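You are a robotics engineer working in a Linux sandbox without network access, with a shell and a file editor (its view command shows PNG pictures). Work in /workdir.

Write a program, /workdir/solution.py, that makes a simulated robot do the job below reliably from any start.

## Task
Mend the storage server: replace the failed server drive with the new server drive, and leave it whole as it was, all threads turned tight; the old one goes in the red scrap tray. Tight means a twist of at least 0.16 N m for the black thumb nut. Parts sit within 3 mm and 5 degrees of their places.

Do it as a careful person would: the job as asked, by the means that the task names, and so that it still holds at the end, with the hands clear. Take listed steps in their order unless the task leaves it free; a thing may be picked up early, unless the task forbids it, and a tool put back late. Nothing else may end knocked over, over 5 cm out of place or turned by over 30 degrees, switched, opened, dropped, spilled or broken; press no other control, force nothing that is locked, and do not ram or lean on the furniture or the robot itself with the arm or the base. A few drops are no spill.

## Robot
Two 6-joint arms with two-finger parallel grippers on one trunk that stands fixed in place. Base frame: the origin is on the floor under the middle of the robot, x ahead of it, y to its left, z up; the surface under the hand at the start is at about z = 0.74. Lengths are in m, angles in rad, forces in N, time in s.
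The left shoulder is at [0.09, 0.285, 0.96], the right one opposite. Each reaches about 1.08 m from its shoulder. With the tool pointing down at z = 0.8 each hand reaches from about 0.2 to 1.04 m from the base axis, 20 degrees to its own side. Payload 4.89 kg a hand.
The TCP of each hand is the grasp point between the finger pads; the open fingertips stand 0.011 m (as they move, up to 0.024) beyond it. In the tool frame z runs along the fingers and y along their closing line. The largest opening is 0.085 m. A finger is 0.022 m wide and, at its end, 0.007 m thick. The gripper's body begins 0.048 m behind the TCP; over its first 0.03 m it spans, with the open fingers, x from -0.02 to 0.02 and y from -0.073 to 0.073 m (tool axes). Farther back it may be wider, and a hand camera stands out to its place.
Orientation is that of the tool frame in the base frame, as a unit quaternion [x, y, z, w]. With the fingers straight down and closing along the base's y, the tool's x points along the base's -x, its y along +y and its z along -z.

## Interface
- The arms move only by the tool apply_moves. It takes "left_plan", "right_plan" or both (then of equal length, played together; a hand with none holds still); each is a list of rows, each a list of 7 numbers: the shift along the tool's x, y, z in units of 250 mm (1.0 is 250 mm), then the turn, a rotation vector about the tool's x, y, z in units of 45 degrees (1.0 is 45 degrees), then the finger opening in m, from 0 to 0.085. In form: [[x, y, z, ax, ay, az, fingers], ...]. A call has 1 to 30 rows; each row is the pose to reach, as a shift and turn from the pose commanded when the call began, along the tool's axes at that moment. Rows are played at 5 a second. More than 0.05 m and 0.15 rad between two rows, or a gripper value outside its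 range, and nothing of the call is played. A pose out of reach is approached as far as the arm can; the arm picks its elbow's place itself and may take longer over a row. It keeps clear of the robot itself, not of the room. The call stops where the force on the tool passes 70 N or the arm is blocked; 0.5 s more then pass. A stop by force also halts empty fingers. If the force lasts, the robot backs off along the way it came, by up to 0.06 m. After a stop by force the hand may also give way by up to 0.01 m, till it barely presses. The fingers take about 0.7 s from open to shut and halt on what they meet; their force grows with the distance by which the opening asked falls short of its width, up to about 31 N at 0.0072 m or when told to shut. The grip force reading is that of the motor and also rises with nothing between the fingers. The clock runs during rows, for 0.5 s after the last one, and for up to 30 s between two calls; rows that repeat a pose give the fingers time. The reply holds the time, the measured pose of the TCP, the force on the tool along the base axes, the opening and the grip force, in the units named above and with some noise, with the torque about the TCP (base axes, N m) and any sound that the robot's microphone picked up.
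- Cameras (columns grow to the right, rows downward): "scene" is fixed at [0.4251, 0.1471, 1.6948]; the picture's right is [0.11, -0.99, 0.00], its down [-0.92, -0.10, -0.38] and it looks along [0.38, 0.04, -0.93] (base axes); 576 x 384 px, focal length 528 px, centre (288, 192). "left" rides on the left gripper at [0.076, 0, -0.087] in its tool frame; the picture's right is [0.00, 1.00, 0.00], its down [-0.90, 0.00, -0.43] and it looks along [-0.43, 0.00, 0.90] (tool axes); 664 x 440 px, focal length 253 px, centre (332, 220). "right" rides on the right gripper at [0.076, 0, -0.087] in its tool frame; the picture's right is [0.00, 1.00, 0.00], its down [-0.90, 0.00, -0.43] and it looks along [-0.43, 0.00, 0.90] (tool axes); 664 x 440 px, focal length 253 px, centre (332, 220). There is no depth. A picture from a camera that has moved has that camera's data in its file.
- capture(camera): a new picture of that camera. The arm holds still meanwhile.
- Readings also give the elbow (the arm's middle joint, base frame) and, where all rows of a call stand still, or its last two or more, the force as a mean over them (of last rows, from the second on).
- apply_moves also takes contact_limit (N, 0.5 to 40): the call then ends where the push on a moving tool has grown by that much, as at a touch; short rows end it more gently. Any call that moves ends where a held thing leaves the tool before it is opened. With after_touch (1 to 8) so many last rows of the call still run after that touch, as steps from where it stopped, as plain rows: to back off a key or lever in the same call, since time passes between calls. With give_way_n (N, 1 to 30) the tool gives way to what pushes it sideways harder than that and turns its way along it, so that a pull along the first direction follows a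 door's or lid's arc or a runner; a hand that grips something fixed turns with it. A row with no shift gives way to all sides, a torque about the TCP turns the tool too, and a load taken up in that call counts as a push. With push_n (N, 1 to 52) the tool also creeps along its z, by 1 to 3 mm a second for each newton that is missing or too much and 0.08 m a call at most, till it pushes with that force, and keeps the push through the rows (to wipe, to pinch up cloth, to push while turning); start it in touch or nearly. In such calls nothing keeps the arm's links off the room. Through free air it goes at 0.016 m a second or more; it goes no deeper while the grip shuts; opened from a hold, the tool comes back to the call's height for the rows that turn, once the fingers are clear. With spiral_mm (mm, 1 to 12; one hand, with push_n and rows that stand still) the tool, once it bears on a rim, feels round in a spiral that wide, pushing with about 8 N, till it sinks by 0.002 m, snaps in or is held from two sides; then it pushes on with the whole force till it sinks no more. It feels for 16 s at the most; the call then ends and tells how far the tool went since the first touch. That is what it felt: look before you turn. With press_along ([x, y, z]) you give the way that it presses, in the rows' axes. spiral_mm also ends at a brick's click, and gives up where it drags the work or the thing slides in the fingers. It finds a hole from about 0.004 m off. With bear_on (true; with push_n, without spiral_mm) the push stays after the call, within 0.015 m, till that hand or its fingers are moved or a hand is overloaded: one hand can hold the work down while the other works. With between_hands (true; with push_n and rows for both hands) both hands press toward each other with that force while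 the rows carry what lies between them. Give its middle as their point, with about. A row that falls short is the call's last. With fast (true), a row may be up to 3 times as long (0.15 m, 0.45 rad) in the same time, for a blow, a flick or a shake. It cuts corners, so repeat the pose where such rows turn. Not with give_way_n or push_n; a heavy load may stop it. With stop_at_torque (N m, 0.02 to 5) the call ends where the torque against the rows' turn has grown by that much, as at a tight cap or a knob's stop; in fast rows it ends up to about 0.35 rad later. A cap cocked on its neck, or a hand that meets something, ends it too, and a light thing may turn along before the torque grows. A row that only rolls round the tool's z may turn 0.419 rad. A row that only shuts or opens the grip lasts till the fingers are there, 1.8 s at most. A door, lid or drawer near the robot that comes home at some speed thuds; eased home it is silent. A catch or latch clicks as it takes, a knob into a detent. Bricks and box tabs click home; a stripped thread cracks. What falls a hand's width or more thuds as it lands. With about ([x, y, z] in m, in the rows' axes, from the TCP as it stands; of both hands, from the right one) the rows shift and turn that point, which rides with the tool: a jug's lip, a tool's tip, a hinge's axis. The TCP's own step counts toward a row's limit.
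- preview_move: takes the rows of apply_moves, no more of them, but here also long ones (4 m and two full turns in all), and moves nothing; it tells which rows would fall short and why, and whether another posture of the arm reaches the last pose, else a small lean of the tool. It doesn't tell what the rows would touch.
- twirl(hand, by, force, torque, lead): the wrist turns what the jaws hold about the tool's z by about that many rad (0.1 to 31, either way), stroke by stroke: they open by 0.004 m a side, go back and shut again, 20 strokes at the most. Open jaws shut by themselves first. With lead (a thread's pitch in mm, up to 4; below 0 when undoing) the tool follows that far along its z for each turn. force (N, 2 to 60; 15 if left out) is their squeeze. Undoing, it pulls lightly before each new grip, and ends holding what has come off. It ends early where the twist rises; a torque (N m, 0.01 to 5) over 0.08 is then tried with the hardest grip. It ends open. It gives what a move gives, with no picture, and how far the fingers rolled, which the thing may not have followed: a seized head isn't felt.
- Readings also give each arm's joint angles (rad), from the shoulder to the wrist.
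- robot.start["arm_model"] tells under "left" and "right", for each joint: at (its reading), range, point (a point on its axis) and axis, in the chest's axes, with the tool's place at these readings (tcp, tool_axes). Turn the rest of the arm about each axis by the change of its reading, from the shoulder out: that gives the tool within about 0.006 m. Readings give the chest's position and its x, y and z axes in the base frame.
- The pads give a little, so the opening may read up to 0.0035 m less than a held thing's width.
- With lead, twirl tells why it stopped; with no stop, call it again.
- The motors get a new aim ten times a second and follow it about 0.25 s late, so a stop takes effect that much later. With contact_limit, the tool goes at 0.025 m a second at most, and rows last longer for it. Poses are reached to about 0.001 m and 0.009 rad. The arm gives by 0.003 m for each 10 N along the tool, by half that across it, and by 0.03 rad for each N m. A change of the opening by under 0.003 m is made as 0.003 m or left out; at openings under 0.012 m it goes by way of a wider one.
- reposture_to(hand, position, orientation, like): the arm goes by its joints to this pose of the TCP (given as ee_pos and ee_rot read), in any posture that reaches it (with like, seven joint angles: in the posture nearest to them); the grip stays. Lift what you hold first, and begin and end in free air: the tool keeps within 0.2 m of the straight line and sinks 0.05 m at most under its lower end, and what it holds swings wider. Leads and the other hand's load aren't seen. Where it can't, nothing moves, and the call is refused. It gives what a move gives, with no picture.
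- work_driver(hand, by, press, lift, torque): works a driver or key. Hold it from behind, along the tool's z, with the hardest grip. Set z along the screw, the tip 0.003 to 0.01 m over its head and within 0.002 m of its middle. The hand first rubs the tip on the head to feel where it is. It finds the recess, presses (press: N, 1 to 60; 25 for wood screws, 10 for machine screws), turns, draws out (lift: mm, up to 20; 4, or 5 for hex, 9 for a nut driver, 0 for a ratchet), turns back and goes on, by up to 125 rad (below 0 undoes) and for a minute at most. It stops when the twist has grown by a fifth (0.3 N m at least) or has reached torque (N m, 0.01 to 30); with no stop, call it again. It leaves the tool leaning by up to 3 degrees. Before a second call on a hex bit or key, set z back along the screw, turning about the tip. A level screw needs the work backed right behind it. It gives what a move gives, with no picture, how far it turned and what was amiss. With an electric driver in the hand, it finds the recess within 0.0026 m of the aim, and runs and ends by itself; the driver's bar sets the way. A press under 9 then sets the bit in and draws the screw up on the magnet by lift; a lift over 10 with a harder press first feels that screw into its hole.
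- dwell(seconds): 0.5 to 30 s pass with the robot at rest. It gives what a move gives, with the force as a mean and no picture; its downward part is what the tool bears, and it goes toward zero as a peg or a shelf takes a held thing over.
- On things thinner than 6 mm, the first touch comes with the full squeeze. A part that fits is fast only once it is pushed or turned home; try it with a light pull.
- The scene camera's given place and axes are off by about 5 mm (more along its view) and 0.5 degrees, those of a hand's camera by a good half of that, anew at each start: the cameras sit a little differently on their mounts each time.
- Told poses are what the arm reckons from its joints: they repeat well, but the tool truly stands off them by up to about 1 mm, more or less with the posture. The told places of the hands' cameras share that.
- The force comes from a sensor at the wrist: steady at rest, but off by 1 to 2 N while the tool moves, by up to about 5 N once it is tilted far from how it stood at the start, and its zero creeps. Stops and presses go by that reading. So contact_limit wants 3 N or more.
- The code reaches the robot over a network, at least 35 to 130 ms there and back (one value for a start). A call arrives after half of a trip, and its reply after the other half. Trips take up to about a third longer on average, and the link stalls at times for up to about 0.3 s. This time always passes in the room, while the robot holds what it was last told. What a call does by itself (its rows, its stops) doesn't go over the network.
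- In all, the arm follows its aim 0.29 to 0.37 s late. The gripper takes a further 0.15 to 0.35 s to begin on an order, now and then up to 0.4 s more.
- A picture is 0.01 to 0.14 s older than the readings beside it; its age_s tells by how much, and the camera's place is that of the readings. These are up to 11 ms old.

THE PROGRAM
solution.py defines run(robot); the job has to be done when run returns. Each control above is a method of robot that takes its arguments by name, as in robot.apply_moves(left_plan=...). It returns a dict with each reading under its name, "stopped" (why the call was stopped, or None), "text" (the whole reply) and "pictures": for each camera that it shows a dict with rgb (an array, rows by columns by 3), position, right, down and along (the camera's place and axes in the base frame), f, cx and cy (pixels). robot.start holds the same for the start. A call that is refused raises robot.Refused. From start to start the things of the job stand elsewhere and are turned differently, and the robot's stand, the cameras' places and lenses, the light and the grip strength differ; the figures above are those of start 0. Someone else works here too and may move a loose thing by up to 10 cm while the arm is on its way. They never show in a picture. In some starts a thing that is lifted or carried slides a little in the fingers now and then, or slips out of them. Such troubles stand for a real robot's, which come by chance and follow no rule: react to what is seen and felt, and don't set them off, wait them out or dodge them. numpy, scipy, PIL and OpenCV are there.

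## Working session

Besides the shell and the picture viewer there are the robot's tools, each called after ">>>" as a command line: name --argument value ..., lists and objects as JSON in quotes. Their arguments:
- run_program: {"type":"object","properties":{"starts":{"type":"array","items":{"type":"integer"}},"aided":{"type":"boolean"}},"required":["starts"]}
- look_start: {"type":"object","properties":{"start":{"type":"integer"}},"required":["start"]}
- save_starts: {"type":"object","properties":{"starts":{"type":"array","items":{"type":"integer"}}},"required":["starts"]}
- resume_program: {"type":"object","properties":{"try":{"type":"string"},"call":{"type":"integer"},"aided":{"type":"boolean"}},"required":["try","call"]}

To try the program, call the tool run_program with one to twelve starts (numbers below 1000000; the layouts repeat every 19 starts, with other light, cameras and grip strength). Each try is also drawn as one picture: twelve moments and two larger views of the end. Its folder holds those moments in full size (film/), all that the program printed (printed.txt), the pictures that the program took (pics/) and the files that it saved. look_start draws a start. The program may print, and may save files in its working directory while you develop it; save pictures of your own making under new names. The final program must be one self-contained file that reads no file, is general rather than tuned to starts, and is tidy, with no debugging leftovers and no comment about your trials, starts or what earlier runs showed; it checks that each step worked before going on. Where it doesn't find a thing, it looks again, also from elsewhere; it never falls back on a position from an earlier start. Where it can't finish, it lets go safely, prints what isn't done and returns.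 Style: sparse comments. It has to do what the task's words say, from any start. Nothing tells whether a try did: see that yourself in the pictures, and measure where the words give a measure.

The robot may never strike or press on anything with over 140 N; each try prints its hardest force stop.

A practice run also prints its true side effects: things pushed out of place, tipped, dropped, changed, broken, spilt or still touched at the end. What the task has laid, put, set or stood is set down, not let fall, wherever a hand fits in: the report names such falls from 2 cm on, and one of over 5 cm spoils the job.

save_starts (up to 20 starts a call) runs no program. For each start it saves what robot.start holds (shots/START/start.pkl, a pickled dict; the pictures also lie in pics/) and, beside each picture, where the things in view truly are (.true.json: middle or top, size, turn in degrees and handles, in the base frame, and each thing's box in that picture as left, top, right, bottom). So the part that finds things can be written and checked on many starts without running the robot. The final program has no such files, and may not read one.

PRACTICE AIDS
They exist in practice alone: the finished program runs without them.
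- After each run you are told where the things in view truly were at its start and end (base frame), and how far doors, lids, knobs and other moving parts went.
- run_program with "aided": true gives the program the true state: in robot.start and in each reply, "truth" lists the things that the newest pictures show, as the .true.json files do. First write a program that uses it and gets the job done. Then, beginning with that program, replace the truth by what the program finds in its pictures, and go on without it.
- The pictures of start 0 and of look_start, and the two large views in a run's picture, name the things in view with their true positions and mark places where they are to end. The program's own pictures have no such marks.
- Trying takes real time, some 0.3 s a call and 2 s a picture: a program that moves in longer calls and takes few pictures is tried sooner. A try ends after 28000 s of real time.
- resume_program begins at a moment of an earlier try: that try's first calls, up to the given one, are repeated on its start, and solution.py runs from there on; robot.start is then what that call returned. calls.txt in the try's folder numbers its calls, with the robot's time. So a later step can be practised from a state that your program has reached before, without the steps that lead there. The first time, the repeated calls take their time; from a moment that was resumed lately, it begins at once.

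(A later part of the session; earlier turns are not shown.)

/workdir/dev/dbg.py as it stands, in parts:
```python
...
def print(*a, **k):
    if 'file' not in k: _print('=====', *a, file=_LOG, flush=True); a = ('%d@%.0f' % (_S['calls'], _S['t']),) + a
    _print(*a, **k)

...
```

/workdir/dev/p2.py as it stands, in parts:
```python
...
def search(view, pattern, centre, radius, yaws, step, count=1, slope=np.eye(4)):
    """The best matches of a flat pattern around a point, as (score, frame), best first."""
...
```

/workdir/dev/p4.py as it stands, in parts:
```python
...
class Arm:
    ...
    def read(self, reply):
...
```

>>> run_program --starts '[0,1,2,3,4,9,6,10,11,13,15,16]' --aided true

```text
start 0: the program ran to its end; ended at 266 s after 46 calls; force stops 0; side effects: none; picture: runs/025_start0/film.png
truly, at the start (base frame, m): storage server middle [0.828, 0.116, 0.804], turned -95.0 degrees; server hood middle [0.828, 0.116, 0.844], turned -95.0 degrees; server drive middle [0.632, 0.178, 0.794], turned -101.0 degrees; black thumb nut middle [0.834, 0.186, 0.867], turned -95.0 degrees; black thumb nut middle [0.822, 0.047, 0.867], turned -95.0 degrees; red scrap tray top [0.79, -0.073, 0.744], turned -90.0 degrees; tall thumb nut middle [0.708, 0.383, 0.763], turned 90.0 degrees; tall thumb nut middle [0.753, 0.383, 0.763], turned 90.0 degrees; blue heat sink middle [0.662, 0.413, 0.752], turned -82.0 degrees; gold heat sink middle [0.654, 0.487, 0.756], turned -94.0 degrees; socket frame middle [0.594, 0.407, 0.751], turned -90.0 degrees; processor middle [0.592, 0.489, 0.755], turned 0.0 degrees; cooler fan middle [0.72, 0.479, 0.751], turned -95.0 degrees; cooler tray middle [0.71, 0.443, 0.748], turned -90.0 degrees;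 tall thumb nut middle [0.798, 0.383, 0.763], turned 90.0 degrees; tall thumb nut middle [0.843, 0.383, 0.763], turned 90.0 degrees
truly, at the end (base frame, m): storage server middle [0.828, 0.116, 0.804], turned -95.0 degrees; server hood middle [0.828, 0.116, 0.844], turned -95.0 degrees; server drive middle [0.632, 0.178, 0.794], turned -101.0 degrees; black thumb nut middle [0.834, 0.186, 0.872], turned -77.0 degrees; black thumb nut middle [0.822, 0.047, 0.867], turned -95.0 degrees; red scrap tray top [0.79, -0.073, 0.744], turned -90.0 degrees; processor middle [0.592, 0.489, 0.755], turned 0.0 degrees; mouse box middle [0.608, -0.459, 0.758], turned 3.0 degrees; socket frame middle [0.594, 0.407, 0.751], turned -90.0 degrees; charger box middle [0.608, -0.364, 0.757], turned -2.0 degrees; gold heat sink middle [0.654, 0.487, 0.756], turned -94.0 degrees; blue heat sink middle [0.662, 0.413, 0.752], turned -82.0 degrees; brown carton left bottom flap middle [0.591, -0.639, 0.748], turned to 0.0 degrees (shut 90.0, open 0.0); tall thumb nut middle [0.708, 0.383, 0.763], turned 90.0 degrees; brown carton front bottom flap middle [0.587, -0.674, 0.742], turned to 0.0 degrees (shut 90.0, open 0.0); cooler tray middle [0.71, 0.443, 0.748], turned -90.0 degrees
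truly, parts that move: brown carton left bottom flap turns from 90 (shut) to 0 (open) degrees: 0 at the start, 0 to 0 on the way, 0 at the end; brown carton front bottom flap turns from 90 (shut) to 0 (open) degrees: 0 at the start, 0 to 0 on the way, 0 at the end; brown carton left wall turns from 90 (shut) to 0 (open) degrees: 2 at the start, 2 to 2 on the way, 2 at the end
40@249 taking off nut 1: injected
41@250 taking off nut 1: injected
41@250 taking off nut 1: injected
41@250 taking off nut 1: injected
41@250 taking off nut 1: injected
41@250 setting down the load: injected
46@266 Not done: taking off nut 1, taking off nut 2, taking off the hood, finding the failed drive, scrapping the failed drive, fitting the new drive, checking the drives, putting on the hood, tightening nut 1, tightening nut 2

start 1: the program ran to its end; ended at 657 s after 146 calls; force stops 0; side effects: none; picture: runs/025_start1/film.png
truly, at the start (base frame, m): storage server middle [0.816, 0.063, 0.804], turned -70.0 degrees; server hood middle [0.816, 0.063, 0.844], turned -70.0 degrees; server drive middle [0.829, 0.221, 0.794], turned -87.0 degrees; black thumb nut middle [0.791, 0.128, 0.867], turned -70.0 degrees; black thumb nut middle [0.84, -0.003, 0.867], turned -70.0 degrees; red scrap tray top [0.84, -0.123, 0.744], turned -90.0 degrees; socket frame middle [0.644, 0.357, 0.751], turned -90.0 degrees; processor middle [0.642, 0.439, 0.755], turned 0.0 degrees; blue heat sink middle [0.712, 0.363, 0.752], turned -82.0 degrees; gold heat sink middle [0.704, 0.437, 0.756], turned -94.0 degrees; tall thumb nut middle [0.758, 0.333, 0.763], turned 90.0 degrees; charger box middle [0.658, -0.414, 0.757], turned -2.0 degrees; cooler tray middle [0.76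, 0.393, 0.748], turned -90.0 degrees; tall thumb nut middle [0.803, 0.333, 0.763], turned 90.0 degrees; cooler fan middle [0.77, 0.429, 0.751], turned -95.0 degrees; mouse box middle [0.658, -0.509, 0.758], turned 3.0 degrees
truly, at the end (base frame, m): storage server middle [0.816, 0.063, 0.804], turned -70.0 degrees; server hood middle [0.816, 0.063, 0.844], turned -70.0 degrees; server drive middle [0.829, 0.221, 0.794], turned -87.0 degrees; black thumb nut middle [0.716, 0.194, 0.749], turned 164.0 degrees; black thumb nut middle [0.715, -0.097, 0.749], turned 135.0 degrees; red scrap tray top [0.84, -0.123, 0.744], turned -90.0 degrees; processor middle [0.642, 0.439, 0.755], turned 0.0 degrees; mouse box middle [0.658, -0.509, 0.758], turned 3.0 degrees; charger box middle [0.658, -0.414, 0.757], turned -2.0 degrees; socket frame middle [0.644, 0.357, 0.751], turned -90.0 degrees; gold heat sink middle [0.704, 0.437, 0.756], turned -94.0 degrees; blue heat sink middle [0.712, 0.363, 0.752], turned -82.0 degrees
83@539 drop (685.6 42.1 914.8 | 20.0)
84@540 taking off the hood: injected
115@603 drop (714.2 25.2 933.9 | 20.2)
116@605 putting on the hood: injected

start 2: the program ran to its end; ended at 607 s after 110 calls; force stops 0; side effects: none; picture: runs/025_start2/film.png
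truly, at the start (base frame, m): storage server middle [0.678, 0.11, 0.804], turned -113.0 degrees; server hood middle [0.678, 0.11, 0.844], turned -113.0 degrees; server drive middle [0.718, 0.297, 0.794], turned -90.0 degrees; black thumb nut middle [0.705, 0.175, 0.867], turned -113.0 degrees; black thumb nut middle [0.65, 0.046, 0.867], turned -113.0 degrees; red scrap tray top [0.79, -0.073, 0.744], turned -90.0 degrees; socket frame middle [0.594, 0.407, 0.751], turned -90.0 degrees; processor middle [0.592, 0.489, 0.755], turned 0.0 degrees; blue heat sink middle [0.662, 0.413, 0.752], turned -82.0 degrees; tall thumb nut middle [0.708, 0.383, 0.763], turned 90.0 degrees; gold heat sink middle [0.654, 0.487, 0.756], turned -94.0 degrees; cooler tray middle [0.71, 0.443, 0.748], turned -90.0 degrees; tall thumb nut middle [0.753, 0.383, 0.763], turned 90.0 degrees; drive holder middle [0.718, 0.297, 0.757], turned -90.0 degrees; cooler fan middle [0.72, 0.479, 0.751], turned -95.0 degrees; red scrap tray middle [0.79, -0.073, 0.754], turned -90.0 degrees
truly, at the end (base frame, m): storage server middle [0.678, 0.11, 0.804], turned -113.0 degrees; server hood middle [0.607, -0.07, 0.774], turned -173.0 degrees; server drive middle [0.695, 0.152, 0.8], turned -113.0 degrees; server drive middle [0.684, 0.124, 0.8], turned -113.0 degrees; server drive middle [0.718, 0.297, 0.794], turned -90.0 degrees; server drive middle [0.66, 0.069, 0.8], turned -113.0 degrees; black thumb nut middle [0.588, 0.2, 0.749], turned 105.0 degrees; black thumb nut middle [0.547, 0.11, 0.749], turned 127.0 degrees; failed server drive middle [0.784, -0.076, 0.749], turned 176.0 degrees; red scrap tray top [0.793, -0.073, 0.744], turned -90.0 degrees; processor middle [0.592, 0.489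, 0.755], turned 0.0 degrees; mouse box middle [0.608, -0.459, 0.758], turned 3.0 degrees; socket frame middle [0.594, 0.407, 0.751], turned -90.0 degrees; charger box middle [0.608, -0.364, 0.757], turned -2.0 degrees; gold heat sink middle [0.654, 0.487, 0.756], turned -94.0 degrees; blue heat sink middle [0.662, 0.413, 0.752], turned -82.0 degrees
truly, parts that move: brown carton left bottom flap turns from 90 (shut) to 0 (open) degrees: 0 at the start, 0 to 0 on the way, 0 at the end; brown carton front bottom flap turns from 90 (shut) to 0 (open) degrees: 0 at the start, 0 to 0 on the way, 0 at the end; brown carton left wall turns from 90 (shut) to 0 (open) degrees: 2 at the start, 2 to 2 on the way, 2 at the end
98@567 scrapping the failed drive: injected
99@569 scrapping the failed drive: injected
99@569 scrapping the failed drive: injected
99@569 scrapping the failed drive: injected
99@569 scrapping the failed drive: injected
110@607 Not done: scrapping the failed drive, fitting the new drive, checking the drives, putting on the hood, tightening nut 1, tightening nut 2

start 3: the program ran to its end; ended at 666 s after 133 calls; force stops 0; side effects: none; picture: runs/025_start3/film.png
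truly, at the start (base frame, m): storage server middle [0.662, 0.008, 0.804], turned -82.0 degrees; server hood middle [0.662, 0.008, 0.844], turned -82.0 degrees; server drive middle [0.655, 0.161, 0.794], turned -93.0 degrees; black thumb nut middle [0.652, 0.077, 0.867], turned -82.0 degrees; black thumb nut middle [0.672, -0.061, 0.867], turned -82.0 degrees; red scrap tray top [0.69, -0.173, 0.744], turned -90.0 degrees; socket frame middle [0.494, 0.307, 0.751], turned -90.0 degrees; tall thumb nut middle [0.608, 0.283, 0.763], turned 90.0 degrees; blue heat sink middle [0.562, 0.313, 0.752], turned -82.0 degrees; processor middle [0.492, 0.389, 0.755], turned 0.0 degrees; gold heat sink middle [0.554, 0.387, 0.756], turned -94.0 degrees; tall thumb nut middle [0.653, 0.283, 0.763], turned 90.0 degrees; red scrap tray middle [0.69, -0.173, 0.754], turned -90.0 degrees; cooler tray middle [0.61, 0.343, 0.748], turned -90.0 degrees; cooler fan middle [0.62, 0.379, 0.751], turned -95.0 degrees; tall thumb nut middle [0.698, 0.283, 0.763], turned 90.0 degrees
truly, at the end (base frame, m): storage server middle [0.662, 0.008, 0.804], turned -82.0 degrees; server hood middle [0.531, 0.007, 0.774], turned -82.0 degrees; server drive middle [0.655, 0.053, 0.8], turned -82.0 degrees; server drive middle [0.66, 0.023, 0.8], turned -82.0 degrees; server drive middle [0.655, 0.161, 0.794], turned -93.0 degrees; server drive middle [0.668, -0.036, 0.8], turned -82.0 degrees; black thumb nut middle [0.542, 0.147, 0.749], turned 157.0 degrees; black thumb nut middle [0.561, -0.123, 0.749], turned 105.0 degrees; failed server drive middle [0.686, -0.172, 0.749], turned 173.0 degrees; red scrap tray top [0.692, -0.173, 0.744], turned -90.0 degrees; charger box middle [0.508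, -0.464, 0.757], turned -2.0 degrees; mouse box middle [0.508, -0.559, 0.758], turned 3.0 degrees; memory box middle [0.618, -0.479, 0.75], turned -87.0 degrees; blue heat sink middle [0.562, 0.313, 0.752], turned -82.0 degrees; cooler fan middle [0.62, 0.379, 0.751], turned -95.0 degrees; fan box middle [0.623, -0.584, 0.753], turned -95.0 degrees
125@644 fitting the new drive: injected
126@646 fitting the new drive: injected
126@646 fitting the new drive: injected
126@646 fitting the new drive: injected
126@646 fitting the new drive: injected
133@666 Not done: fitting the new drive, checking the drives, putting on the hood, tightening nut 1, tightening nut 2

start 4: the program ran to its end; ended at 708 s after 160 calls; force stops 0; side effects: none; picture: runs/025_start4/film.png
truly, at the start (base frame, m): storage server middle [0.569, 0.062, 0.804], turned -123.0 degrees; server hood middle [0.569, 0.062, 0.844], turned -123.0 degrees; server drive middle [0.548, 0.225, 0.794], turned -93.0 degrees; black thumb nut middle [0.606, 0.121, 0.867], turned -123.0 degrees; black thumb nut middle [0.531, 0.003, 0.867], turned -123.0 degrees; red scrap tray top [0.69, -0.123, 0.744], turned -90.0 degrees; red scrap tray middle [0.69, -0.123, 0.754], turned -90.0 degrees; tall thumb nut middle [0.608, 0.333, 0.763], turned 90.0 degrees; tall thumb nut middle [0.653, 0.333, 0.763], turned 90.0 degrees; tall thumb nut middle [0.698, 0.333, 0.763], turned 90.0 degrees; blue heat sink middle [0.562, 0.363, 0.752], turned -82.0 degrees; gold heat sink middle [0.554, 0.437, 0.756], turned -94.0 degrees; cooler fan middle [0.62, 0.429, 0.751], turned -95.0 degrees; cooler tray middle [0.61, 0.393, 0.748], turned -90.0 degrees; tall thumb nut middle [0.743, 0.333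, 0.763], turned 90.0 degrees; socket frame middle [0.494, 0.357, 0.751], turned -90.0 degrees
truly, at the end (base frame, m): storage server middle [0.568, 0.062, 0.804], turned -123.0 degrees; server hood middle [0.498, -0.129, 0.774], turned 177.0 degrees; server drive middle [0.593, 0.1, 0.8], turned -123.0 degrees; server drive middle [0.577, 0.075, 0.8], turned -123.0 degrees; server drive middle [0.56, 0.049, 0.8], turned -123.0 degrees; server drive middle [0.544, 0.024, 0.8], turned -123.0 degrees; black thumb nut middle [0.47, 0.132, 0.749], turned -75.0 degrees; black thumb nut middle [0.459, -0.048, 0.749], turned 151.0 degrees; failed server drive middle [0.686, -0.123, 0.749], turned 7.0 degrees; red scrap tray top [0.692, -0.123, 0.744], turned -90.0 degrees; mouse box middle [0.508, -0.509, 0.758], turned 3.0 degrees; charger box middle [0.508, -0.414, 0.757], turned -2.0 degrees; gold heat sink middle [0.554, 0.437, 0.756], turned -94.0 degrees; socket frame middle [0.494, 0.357, 0.751], turned -90.0 degrees; blue heat sink middle [0.562, 0.363, 0.752], turned -82.0 degrees; cooler fan middle [0.62, 0.429, 0.751], turned -95.0 degrees
truly, parts that move: brown carton left bottom flap turns from 90 (shut) to 0 (open) degrees: 0 at the start, 0 to 0 on the way, 0 at the end; brown carton left wall turns from 90 (shut) to 0 (open) degrees: 2 at the start, 2 to 2 on the way, 2 at the end
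152@682 putting on the hood: injected
153@685 putting on the hood: injected
153@685 putting on the hood: injected
153@685 putting on the hood: injected
153@685 putting on the hood: injected
160@708 Not done: putting on the hood, tightening nut 1, tightening nut 2

start 9: the program ran to its end; ended at 646 s after 147 calls; force stops 0; side effects: none; picture: runs/025_start9/film.png
truly, at the start (base frame, m): storage server middle [0.816, -0.036, 0.804], turned -86.0 degrees; server hood middle [0.816, -0.036, 0.844], turned -86.0 degrees; server drive middle [0.95, 0.146, 0.794], turned -88.0 degrees; black thumb nut middle [0.812, 0.034, 0.867], turned -86.0 degrees; black thumb nut middle [0.821, -0.106, 0.867], turned -86.0 degrees; red scrap tray top [0.89, -0.223, 0.744], turned -90.0 degrees; socket frame middle [0.694, 0.257, 0.751], turned -90.0 degrees; processor middle [0.692, 0.339, 0.755], turned 0.0 degrees
truly, at the end (base frame, m): storage server middle [0.816, -0.036, 0.804], turned -86.0 degrees; server hood middle [0.816, -0.036, 0.844], turned -87.0 degrees; server drive middle [0.95, 0.146, 0.794], turned -88.0 degrees; black thumb nut middle [0.726, 0.104, 0.749], turned -45.0 degrees; black thumb nut middle [0.717, -0.166, 0.749], turned -75.0 degrees; red scrap tray top [0.89, -0.223, 0.744], turned -90.0 degrees; charger box middle [0.708, -0.514, 0.757], turned -2.0 degrees; processor middle [0.692, 0.339, 0.755], turned 0.0 degrees
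85@537 drop (816.8 -36.1 896.2 | 3.8)
86@538 taking off the hood: injected
118@598 drop (816.5 -34.9 908.3 | 4.1)
119@600 putting on the hood: injected

start 6: the program ran to its end; ended at 757 s after 206 calls; force stops 0; side effects: none; picture: runs/025_start6/film.png
truly, at the start (base frame, m): storage server middle [0.846, 0.117, 0.804], turned -91.0 degrees; server hood middle [0.846, 0.117, 0.844], turned -91.0 degrees; server drive middle [0.674, 0.191, 0.794], turned -68.0 degrees; black thumb nut middle [0.847, 0.187, 0.867], turned -91.0 degrees; black thumb nut middle [0.844, 0.047, 0.867], turned -91.0 degrees; red scrap tray top [0.79, -0.073, 0.744], turned -90.0 degrees; socket frame middle [0.594, 0.407, 0.751], turned -90.0 degrees; tall thumb nut middle [0.708, 0.383, 0.763], turned 90.0 degrees; blue heat sink middle [0.662, 0.413, 0.752], turned -82.0 degrees; processor middle [0.592, 0.489, 0.755], turned 0.0 degrees; gold heat sink middle [0.654, 0.487, 0.756], turned -94.0 degrees; tall thumb nut middle [0.753, 0.383, 0.763], turned 90.0 degrees; drive holder middle [0.674, 0.191, 0.757], turned -68.0 degrees; cooler tray middle [0.71, 0.443, 0.748], turned -90.0 degrees; cooler fan middle [0.72, 0.479, 0.751], turned -95.0 degrees; tall thumb nut middle [0.798, 0.383, 0.763], turned 90.0 degrees
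truly, at the end (base frame, m): storage server middle [0.846, 0.117, 0.804], turned -91.0 degrees; server hood middle [0.845, 0.116, 0.844], turned -91.0 degrees; black thumb nut middle [0.781, 0.265, 0.749], turned 49.0 degrees; black thumb nut middle [0.561, 0.136, 0.749], turned 135.0 degrees; failed server drive middle [0.783, -0.073, 0.749], turned 172.0 degrees; red scrap tray top [0.792, -0.074, 0.744], turned -90.0 degrees; mouse box middle [0.608, -0.459, 0.758], turned 3.0 degrees; charger box middle [0.608, -0.364, 0.757], turned -2.0 degrees; gold heat sink middle [0.654, 0.487, 0.756], turned -94.0 degrees; blue heat sink middle [0.662, 0.413, 0.752], turned -82.0 degrees; brown carton left bottom flap middle [0.591, -0.639, 0.748], turned to 0.0 degrees (shut 90.0, open 0.0); tall thumb nut middle [0.708, 0.383, 0.763], turned 90.0 degrees; brown carton front bottom flap middle [0.587, -0.674, 0.742], turned to 0.0 degrees (shut 90.0, open 0.0); cooler tray middle [0.71, 0.443, 0.748], turned -90.0 degrees; cooler fan middle [0.72, 0.479, 0.751], turned -95.0 degrees; fan box middle [0.723, -0.484, 0.753], turned -95.0 degrees
truly, parts that move: brown carton left bottom flap turns from 90 (shut) to 0 (open) degrees: 0 at the start, 0 to 0 on the way, 0 at the end; brown carton front bottom flap turns from 90 (shut) to 0 (open) degrees: 0 at the start, 0 to 0 on the way, 0 at the end; brown carton left wall turns from 90 (shut) to 0 (open) degrees: 2 at the start, 2 to 2 on the way, 2 at the end
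89@540 fake tray (788.0 -72.0 767.5 | -0.0) (771.6 -47.8 767.5 | 8.0)
107@580 scrapping the failed drive: the tray has moved
127@629 fake spare (672.8 190.8 843.5 | 24.0) (625.8 187.0 843.5 | 36.6)
137@644 fitting the new drive: something is in the way
172@698 fake hood (635.5 16.6 787.5 | -1.1) (575.6 6.5 787.5 | 6.3)
206@757 The server is mended.

start 10: the program ran to its end; ended at 900 s after 259 calls; force stops 0; side effects: none; picture: runs/025_start10/film.png
truly, at the start (base frame, m): storage server middle [0.775, 0.062, 0.804], turned -88.0 degrees; server hood middle [0.775, 0.062, 0.844], turned -88.0 degrees; server drive middle [0.899, 0.217, 0.794], turned -94.0 degrees; black thumb nut middle [0.772, 0.132, 0.867], turned -88.0 degrees; black thumb nut middle [0.777, -0.008, 0.867], turned -88.0 degrees; red scrap tray top [0.84, -0.123, 0.744], turned -90.0 degrees; socket frame middle [0.644, 0.357, 0.751], turned -90.0 degrees; processor middle [0.642, 0.439, 0.755], turned 0.0 degrees; blue heat sink middle [0.712, 0.363, 0.752], turned -82.0 degrees; gold heat sink middle [0.704, 0.437, 0.756], turned -94.0 degrees; tall thumb nut middle [0.758, 0.333, 0.763], turned 90.0 degrees; cooler tray middle [0.76, 0.393, 0.748], turned -90.0 degrees; tall thumb nut middle [0.803, 0.333, 0.763], turned 90.0 degrees; cooler fan middle [0.77, 0.429, 0.751], turned -95.0 degrees; tall thumb nut middle [0.848, 0.333, 0.763], turned 90.0 degrees
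truly, at the end (base frame, m): storage server middle [0.775, 0.062, 0.804], turned -88.0 degrees; server hood middle [0.775, 0.062, 0.844], turned -88.0 degrees; black thumb nut middle [0.598, 0.195, 0.749], turned 82.0 degrees; black thumb nut middle [0.674, -0.068, 0.749], turned 105.0 degrees; failed server drive middle [0.836, -0.123, 0.749], turned 173.0 degrees; red scrap tray top [0.843, -0.122, 0.744], turned -90.0 degrees; processor middle [0.642, 0.439, 0.755], turned 0.0 degrees; mouse box middle [0.658, -0.509, 0.758], turned 3.0 degrees; charger box middle [0.658, -0.414, 0.757], turned -2.0 degrees; socket frame middle [0.644, 0.357, 0.751], turned -90.0 degrees; gold heat sink middle [0.704, 0.437, 0.756], turned -94.0 degrees; blue heat sink middle [0.712, 0.363, 0.752], turned -82.0 degrees
42@260 taking off nut 1: the nut slipped out of the fingers
145@696 fake tray (832.0 -128.0 767.7 | -0.0) (868.4 -90.0 767.7 | 0.3)
162@732 scrapping the failed drive: the tray has moved
179@767 fake spare (898.3 218.1 843.7 | -6.0) (902.3 163.6 843.7 | -9.7)
188@782 fitting the new drive: the fingers missed the new drive
223@839 fake hood (643.8 62.4 787.7 | 1.9) (582.7 52.0 787.7 | -5.3)
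259@900 The server is mended.

start 11: the program ran to its end; ended at 767 s after 205 calls; force stops 0; side effects: none; picture: runs/025_start11/film.png
truly, at the start (base frame, m): storage server middle [0.69, 0.099, 0.804], turned -100.0 degrees; server hood middle [0.69, 0.099, 0.844], turned -100.0 degrees; server drive middle [0.733, 0.267, 0.794], turned -99.0 degrees; black thumb nut middle [0.702, 0.168, 0.867], turned -100.0 degrees; black thumb nut middle [0.678, 0.03, 0.867], turned -100.0 degrees; red scrap tray top [0.74, -0.073, 0.744], turned -90.0 degrees; socket frame middle [0.544, 0.407, 0.751], turned -90.0 degrees; tall thumb nut middle [0.658, 0.383, 0.763], turned 90.0 degrees; charger box middle [0.558, -0.364, 0.757], turned -2.0 degrees; blue heat sink middle [0.612, 0.413, 0.752], turned -82.0 degrees; processor middle [0.542, 0.489, 0.755], turned 0.0 degrees; return label middle [0.793, -0.404, 0.815], turned -90.0 degrees; gold heat sink middle [0.604, 0.487, 0.756], turned -94.0 degrees; memory box middle [0.668, -0.379, 0.75], turned -87.0 degrees; tall thumb nut middle [0.703, 0.383, 0.763], turned 90.0 degrees; red scrap tray middle [0.74, -0.073, 0.754], turned -90.0 degrees
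truly, at the end (base frame, m): storage server middle [0.69, 0.099, 0.804], turned -100.0 degrees; server hood middle [0.69, 0.099, 0.844], turned -100.0 degrees; black thumb nut middle [0.6, 0.23, 0.749], turned 129.0 degrees; black thumb nut middle [0.609, -0.041, 0.749], turned 163.0 degrees; failed server drive middle [0.735, -0.073, 0.749], turned 6.0 degrees; red scrap tray top [0.742, -0.073, 0.744], turned -90.0 degrees; processor middle [0.542, 0.489, 0.755], turned 0.0 degrees; mouse box middle [0.558, -0.459, 0.758], turned 3.0 degrees; socket frame middle [0.544, 0.407, 0.751], turned -90.0 degrees; charger box middle [0.558, -0.364, 0.757], turned -2.0 degrees; gold heat sink middle [0.604, 0.487, 0.756], turned -94.0 degrees; blue heat sink middle [0.612, 0.413, 0.752], turned -82.0 degrees; tall thumb nut middle [0.658, 0.383, 0.763], turned 90.0 degrees; brown carton left bottom flap middle [0.541, -0.639, 0.748], turned to 0.0 degrees (shut 90.0, open 0.0); cooler tray middle [0.66, 0.443, 0.748], turned -90.0 degrees; cooler fan middle [0.67, 0.479, 0.751], turned -95.0 degrees
truly, parts that move: brown carton left bottom flap turns from 90 (shut) to 0 (open) degrees: 0 at the start, 0 to 0 on the way, 0 at the end; brown carton front bottom flap turns from 90 (shut) to 0 (open) degrees: 0 at the start, 0 to 0 on the way, 0 at the end; brown carton left wall turns from 90 (shut) to 0 (open) degrees: 2 at the start, 2 to 2 on the way, 2 at the end
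88@553 fake tray (740.0 -72.0 768.3 | -0.0) (798.9 -98.7 768.3 | 5.9)
105@591 scrapping the failed drive: the tray has moved
122@625 fake spare (733.0 266.9 844.3 | -10.0) (751.3 237.9 844.3 | 4.5)
132@641 fitting the new drive: something is in the way
167@700 fake hood (559.3 99.6 788.3 | -9.9) (522.8 38.0 788.3 | 4.9)
205@767 The server is mended.

start 13: the program ran to its end; ended at 742 s after 210 calls; force stops 0; side effects: none; picture: runs/025_start13/film.png
truly, at the start (base frame, m): storage server middle [0.724, 0.065, 0.804], turned -89.0 degrees; server hood middle [0.724, 0.065, 0.844], turned -89.0 degrees; server drive middle [0.742, 0.211, 0.794], turned -88.0 degrees; black thumb nut middle [0.723, 0.135, 0.867], turned -89.0 degrees; black thumb nut middle [0.725, -0.005, 0.867], turned -89.0 degrees; red scrap tray top [0.74, -0.123, 0.744], turned -90.0 degrees; tall thumb nut middle [0.658, 0.333, 0.763], turned 90.0 degrees; tall thumb nut middle [0.703, 0.333, 0.763], turned 90.0 degrees; gold heat sink middle [0.604, 0.437, 0.756], turned -94.0 degrees; cooler fan middle [0.67, 0.429, 0.751], turned -95.0 degrees; blue heat sink middle [0.612, 0.363, 0.752], turned -82.0 degrees; cooler tray middle [0.66, 0.393, 0.748], turned -90.0 degrees; tall thumb nut middle [0.748, 0.333, 0.763], turned 90.0 degrees; processor middle [0.542, 0.439, 0.755], turned 0.0 degrees; socket frame middle [0.544, 0.357, 0.751], turned -90.0 degrees; copper heat sink middle [0.766, 0.425, 0.76], turned -87.0 degrees
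truly, at the end (base frame, m): storage server middle [0.724, 0.065, 0.804], turned -89.0 degrees; server hood middle [0.724, 0.066, 0.844], turned -90.0 degrees; black thumb nut middle [0.623, 0.195, 0.749], turned 135.0 degrees; black thumb nut middle [0.613, -0.065, 0.749], turned 105.0 degrees; failed server drive middle [0.747, -0.107, 0.749], turned 153.0 degrees; red scrap tray top [0.743, -0.124, 0.744], turned -89.0 degrees; processor middle [0.542, 0.439, 0.755], turned 0.0 degrees; mouse box middle [0.558, -0.509, 0.758], turned 3.0 degrees; charger box middle [0.558, -0.414, 0.757], turned -2.0 degrees; socket frame middle [0.544, 0.357, 0.751], turned -90.0 degrees; gold heat sink middle [0.604, 0.437, 0.756], turned -94.0 degrees; blue heat sink middle [0.612, 0.363, 0.752], turned -82.0 degrees; tall thumb nut middle [0.658, 0.333, 0.763], turned 90.0 degrees; cooler fan middle [0.67, 0.429, 0.751], turned -95.0 degrees; memory box middle [0.668, -0.429, 0.75], turned -87.0 degrees; fan box middle [0.673, -0.534, 0.753], turned -95.0 degrees
truly, parts that move: brown carton left bottom flap turns from 90 (shut) to 0 (open) degrees: 0 at the start, 0 to 0 on the way, 0 at the end
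90@534 fake tray (736.0 -124.0 768.1 | -0.0) (751.4 -107.7 768.1 | -13.5)
117@590 fake spare (740.9 211.5 844.1 | 4.0) (814.4 223.8 844.1 | 10.9)
126@605 fitting the new drive: the fingers missed the new drive
140@624 fitting the new drive: the new drive slipped out of the fingers
174@681 fake hood (594.2 63.1 788.1 | 0.7) (568.2 101.5 788.1 | 8.6)
210@742 The server is mended.

start 15: the program ran to its end; ended at 1020 s after 290 calls; force stops 0; side effects: none; picture: runs/025_start15/film.png
truly, at the start (base frame, m): storage server middle [0.693, -0.029, 0.804], turned -95.0 degrees; server hood middle [0.693, -0.029, 0.844], turned -95.0 degrees; server drive middle [0.806, 0.14, 0.794], turned -84.0 degrees; black thumb nut middle [0.698, 0.04, 0.867], turned -95.0 degrees; black thumb nut middle [0.687, -0.099, 0.867], turned -95.0 degrees; red scrap tray top [0.84, -0.223, 0.744], turned -90.0 degrees; socket frame middle [0.644, 0.257, 0.751], turned -90.0 degrees; charger box middle [0.658, -0.514, 0.757], turned -2.0 degrees; processor middle [0.642, 0.339, 0.755], turned 0.0 degrees; blue heat sink middle [0.712, 0.263, 0.752], turned -82.0 degrees; gold heat sink middle [0.704, 0.337, 0.756], turned -94.0 degrees; tall thumb nut middle [0.758, 0.233, 0.763], turned 90.0 degrees; memory box middle [0.768, -0.529, 0.75], turned -87.0 degrees; mouse box middle [0.658, -0.609, 0.758], turned 3.0 degrees; cooler tray middle [0.76, 0.293, 0.748], turned -90.0 degrees; red scrap tray middle [0.84, -0.223, 0.754], turned -90.0 degrees
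truly, at the end (base frame, m): storage server middle [0.692, -0.029, 0.804], turned -95.0 degrees; server hood middle [0.693, -0.029, 0.844], turned -95.0 degrees; server drive middle [0.696, 0.015, 0.8], turned -95.0 degrees; server drive middle [0.694, -0.014, 0.8], turned -95.0 degrees; server drive middle [0.691, -0.044, 0.8], turned -95.0 degrees; server drive middle [0.689, -0.074, 0.8], turned -95.0 degrees; black thumb nut middle [0.594, 0.1, 0.749], turned -44.0 degrees; black thumb nut middle [0.593, 0.159, 0.749], turned 105.0 degrees; failed server drive middle [0.839, -0.227, 0.749], turned 170.0 degrees; red scrap tray top [0.84, -0.223, 0.744], turned -90.0 degrees; charger box middle [0.658, -0.514, 0.757], turned -2.0 degrees; processor middle [0.642, 0.339, 0.755], turned 0.0 degrees; mouse box middle [0.658, -0.609, 0.758], turned 3.0 degrees; gold heat sink middle [0.704, 0.337, 0.756], turned -94.0 degrees
65@517 taking off nut 2: the nut slipped out of the fingers
114@647 taking off nut 2: the nut slipped out of the fingers
168@778 fake tray (836.0 -220.0 767.7 | -0.0) (907.4 -170.0 767.7 | 7.4)
185@814 scrapping the failed drive: the tray has moved
204@859 fake spare (804.8 140.1 843.7 | 6.0) (782.4 154.2 843.7 | -2.7)
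215@880 fitting the new drive: something is in the way
251@944 fake hood (653.4 -189.5 787.7 | 85.1) (594.7 -165.7 787.7 | 89.8)
290@1020 The server is mended.

start 16: the program ran to its end; ended at 541 s after 146 calls; force stops 0; side effects: none; picture: runs/025_start16/film.png
truly, at the start (base frame, m): storage server middle [0.751, -0.047, 0.804], turned -94.0 degrees; server hood middle [0.751, -0.047, 0.844], turned -94.0 degrees; server drive middle [0.582, 0.054, 0.794], turned -59.0 degrees; black thumb nut middle [0.756, 0.023, 0.867], turned -94.0 degrees; black thumb nut middle [0.746, -0.116, 0.867], turned -94.0 degrees; red scrap tray top [0.74, -0.223, 0.744], turned -90.0 degrees; tall thumb nut middle [0.658, 0.233, 0.763], turned 90.0 degrees; tall thumb nut middle [0.703, 0.233, 0.763], turned 90.0 degrees; blue heat sink middle [0.612, 0.263, 0.752], turned -82.0 degrees; tall thumb nut middle [0.748, 0.233, 0.763], turned 90.0 degrees; socket frame middle [0.544, 0.257, 0.751], turned -90.0 degrees; cooler tray middle [0.66, 0.293, 0.748], turned -90.0 degrees; tall thumb nut middle [0.793, 0.233, 0.763], turned 90.0 degrees; gold heat sink middle [0.604, 0.337, 0.756], turned -94.0 degrees; drive holder middle [0.582, 0.054, 0.757], turned -59.0 degrees; cooler fan middle [0.67, 0.329, 0.751], turned -95.0 degrees
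truly, at the end (base frame, m): storage server middle [0.751, -0.047, 0.804], turned -94.0 degrees; server hood middle [0.751, -0.047, 0.844], turned -94.0 degrees; server drive middle [0.582, 0.054, 0.794], turned -59.0 degrees; black thumb nut middle [0.696, 0.052, 0.749], turned -17.0 degrees; black thumb nut middle [0.746, -0.116, 0.867], turned -94.0 degrees; red scrap tray top [0.74, -0.223, 0.744], turned -90.0 degrees; charger box middle [0.558, -0.514, 0.757], turned -2.0 degrees; mouse box middle [0.558, -0.609, 0.758], turned 3.0 degrees; gold heat sink middle [0.604, 0.337, 0.756], turned -94.0 degrees; memory box middle [0.668, -0.529, 0.75], turned -87.0 degrees; socket frame middle [0.544, 0.257, 0.751], turned -90.0 degrees; mainboard middle [0.675, 0.545, 0.762], turned -90.0 degrees; cooler fan middle [0.67, 0.329, 0.751], turned -95.0 degrees; blue heat sink middle [0.612, 0.263, 0.752], turned -82.0 degrees; fan box middle [0.673, -0.634, 0.753], turned -95.0 degrees; cooler tray middle [0.66, 0.293, 0.748], turned -90.0 degrees
43@269 taking off nut 1: the nut slipped out of the fingers
73@348 taking off nut 1: the nut is not on its stud
96@410 taking off nut 1: something is in the way
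120@472 taking off nut 1: something is in the way
144@535 taking off nut 1: something is in the way
146@541 Not done: taking off nut 1, taking off nut 2, taking off the hood, finding the failed drive, scrapping the failed drive, fitting the new drive, checking the drives, putting on the hood
```

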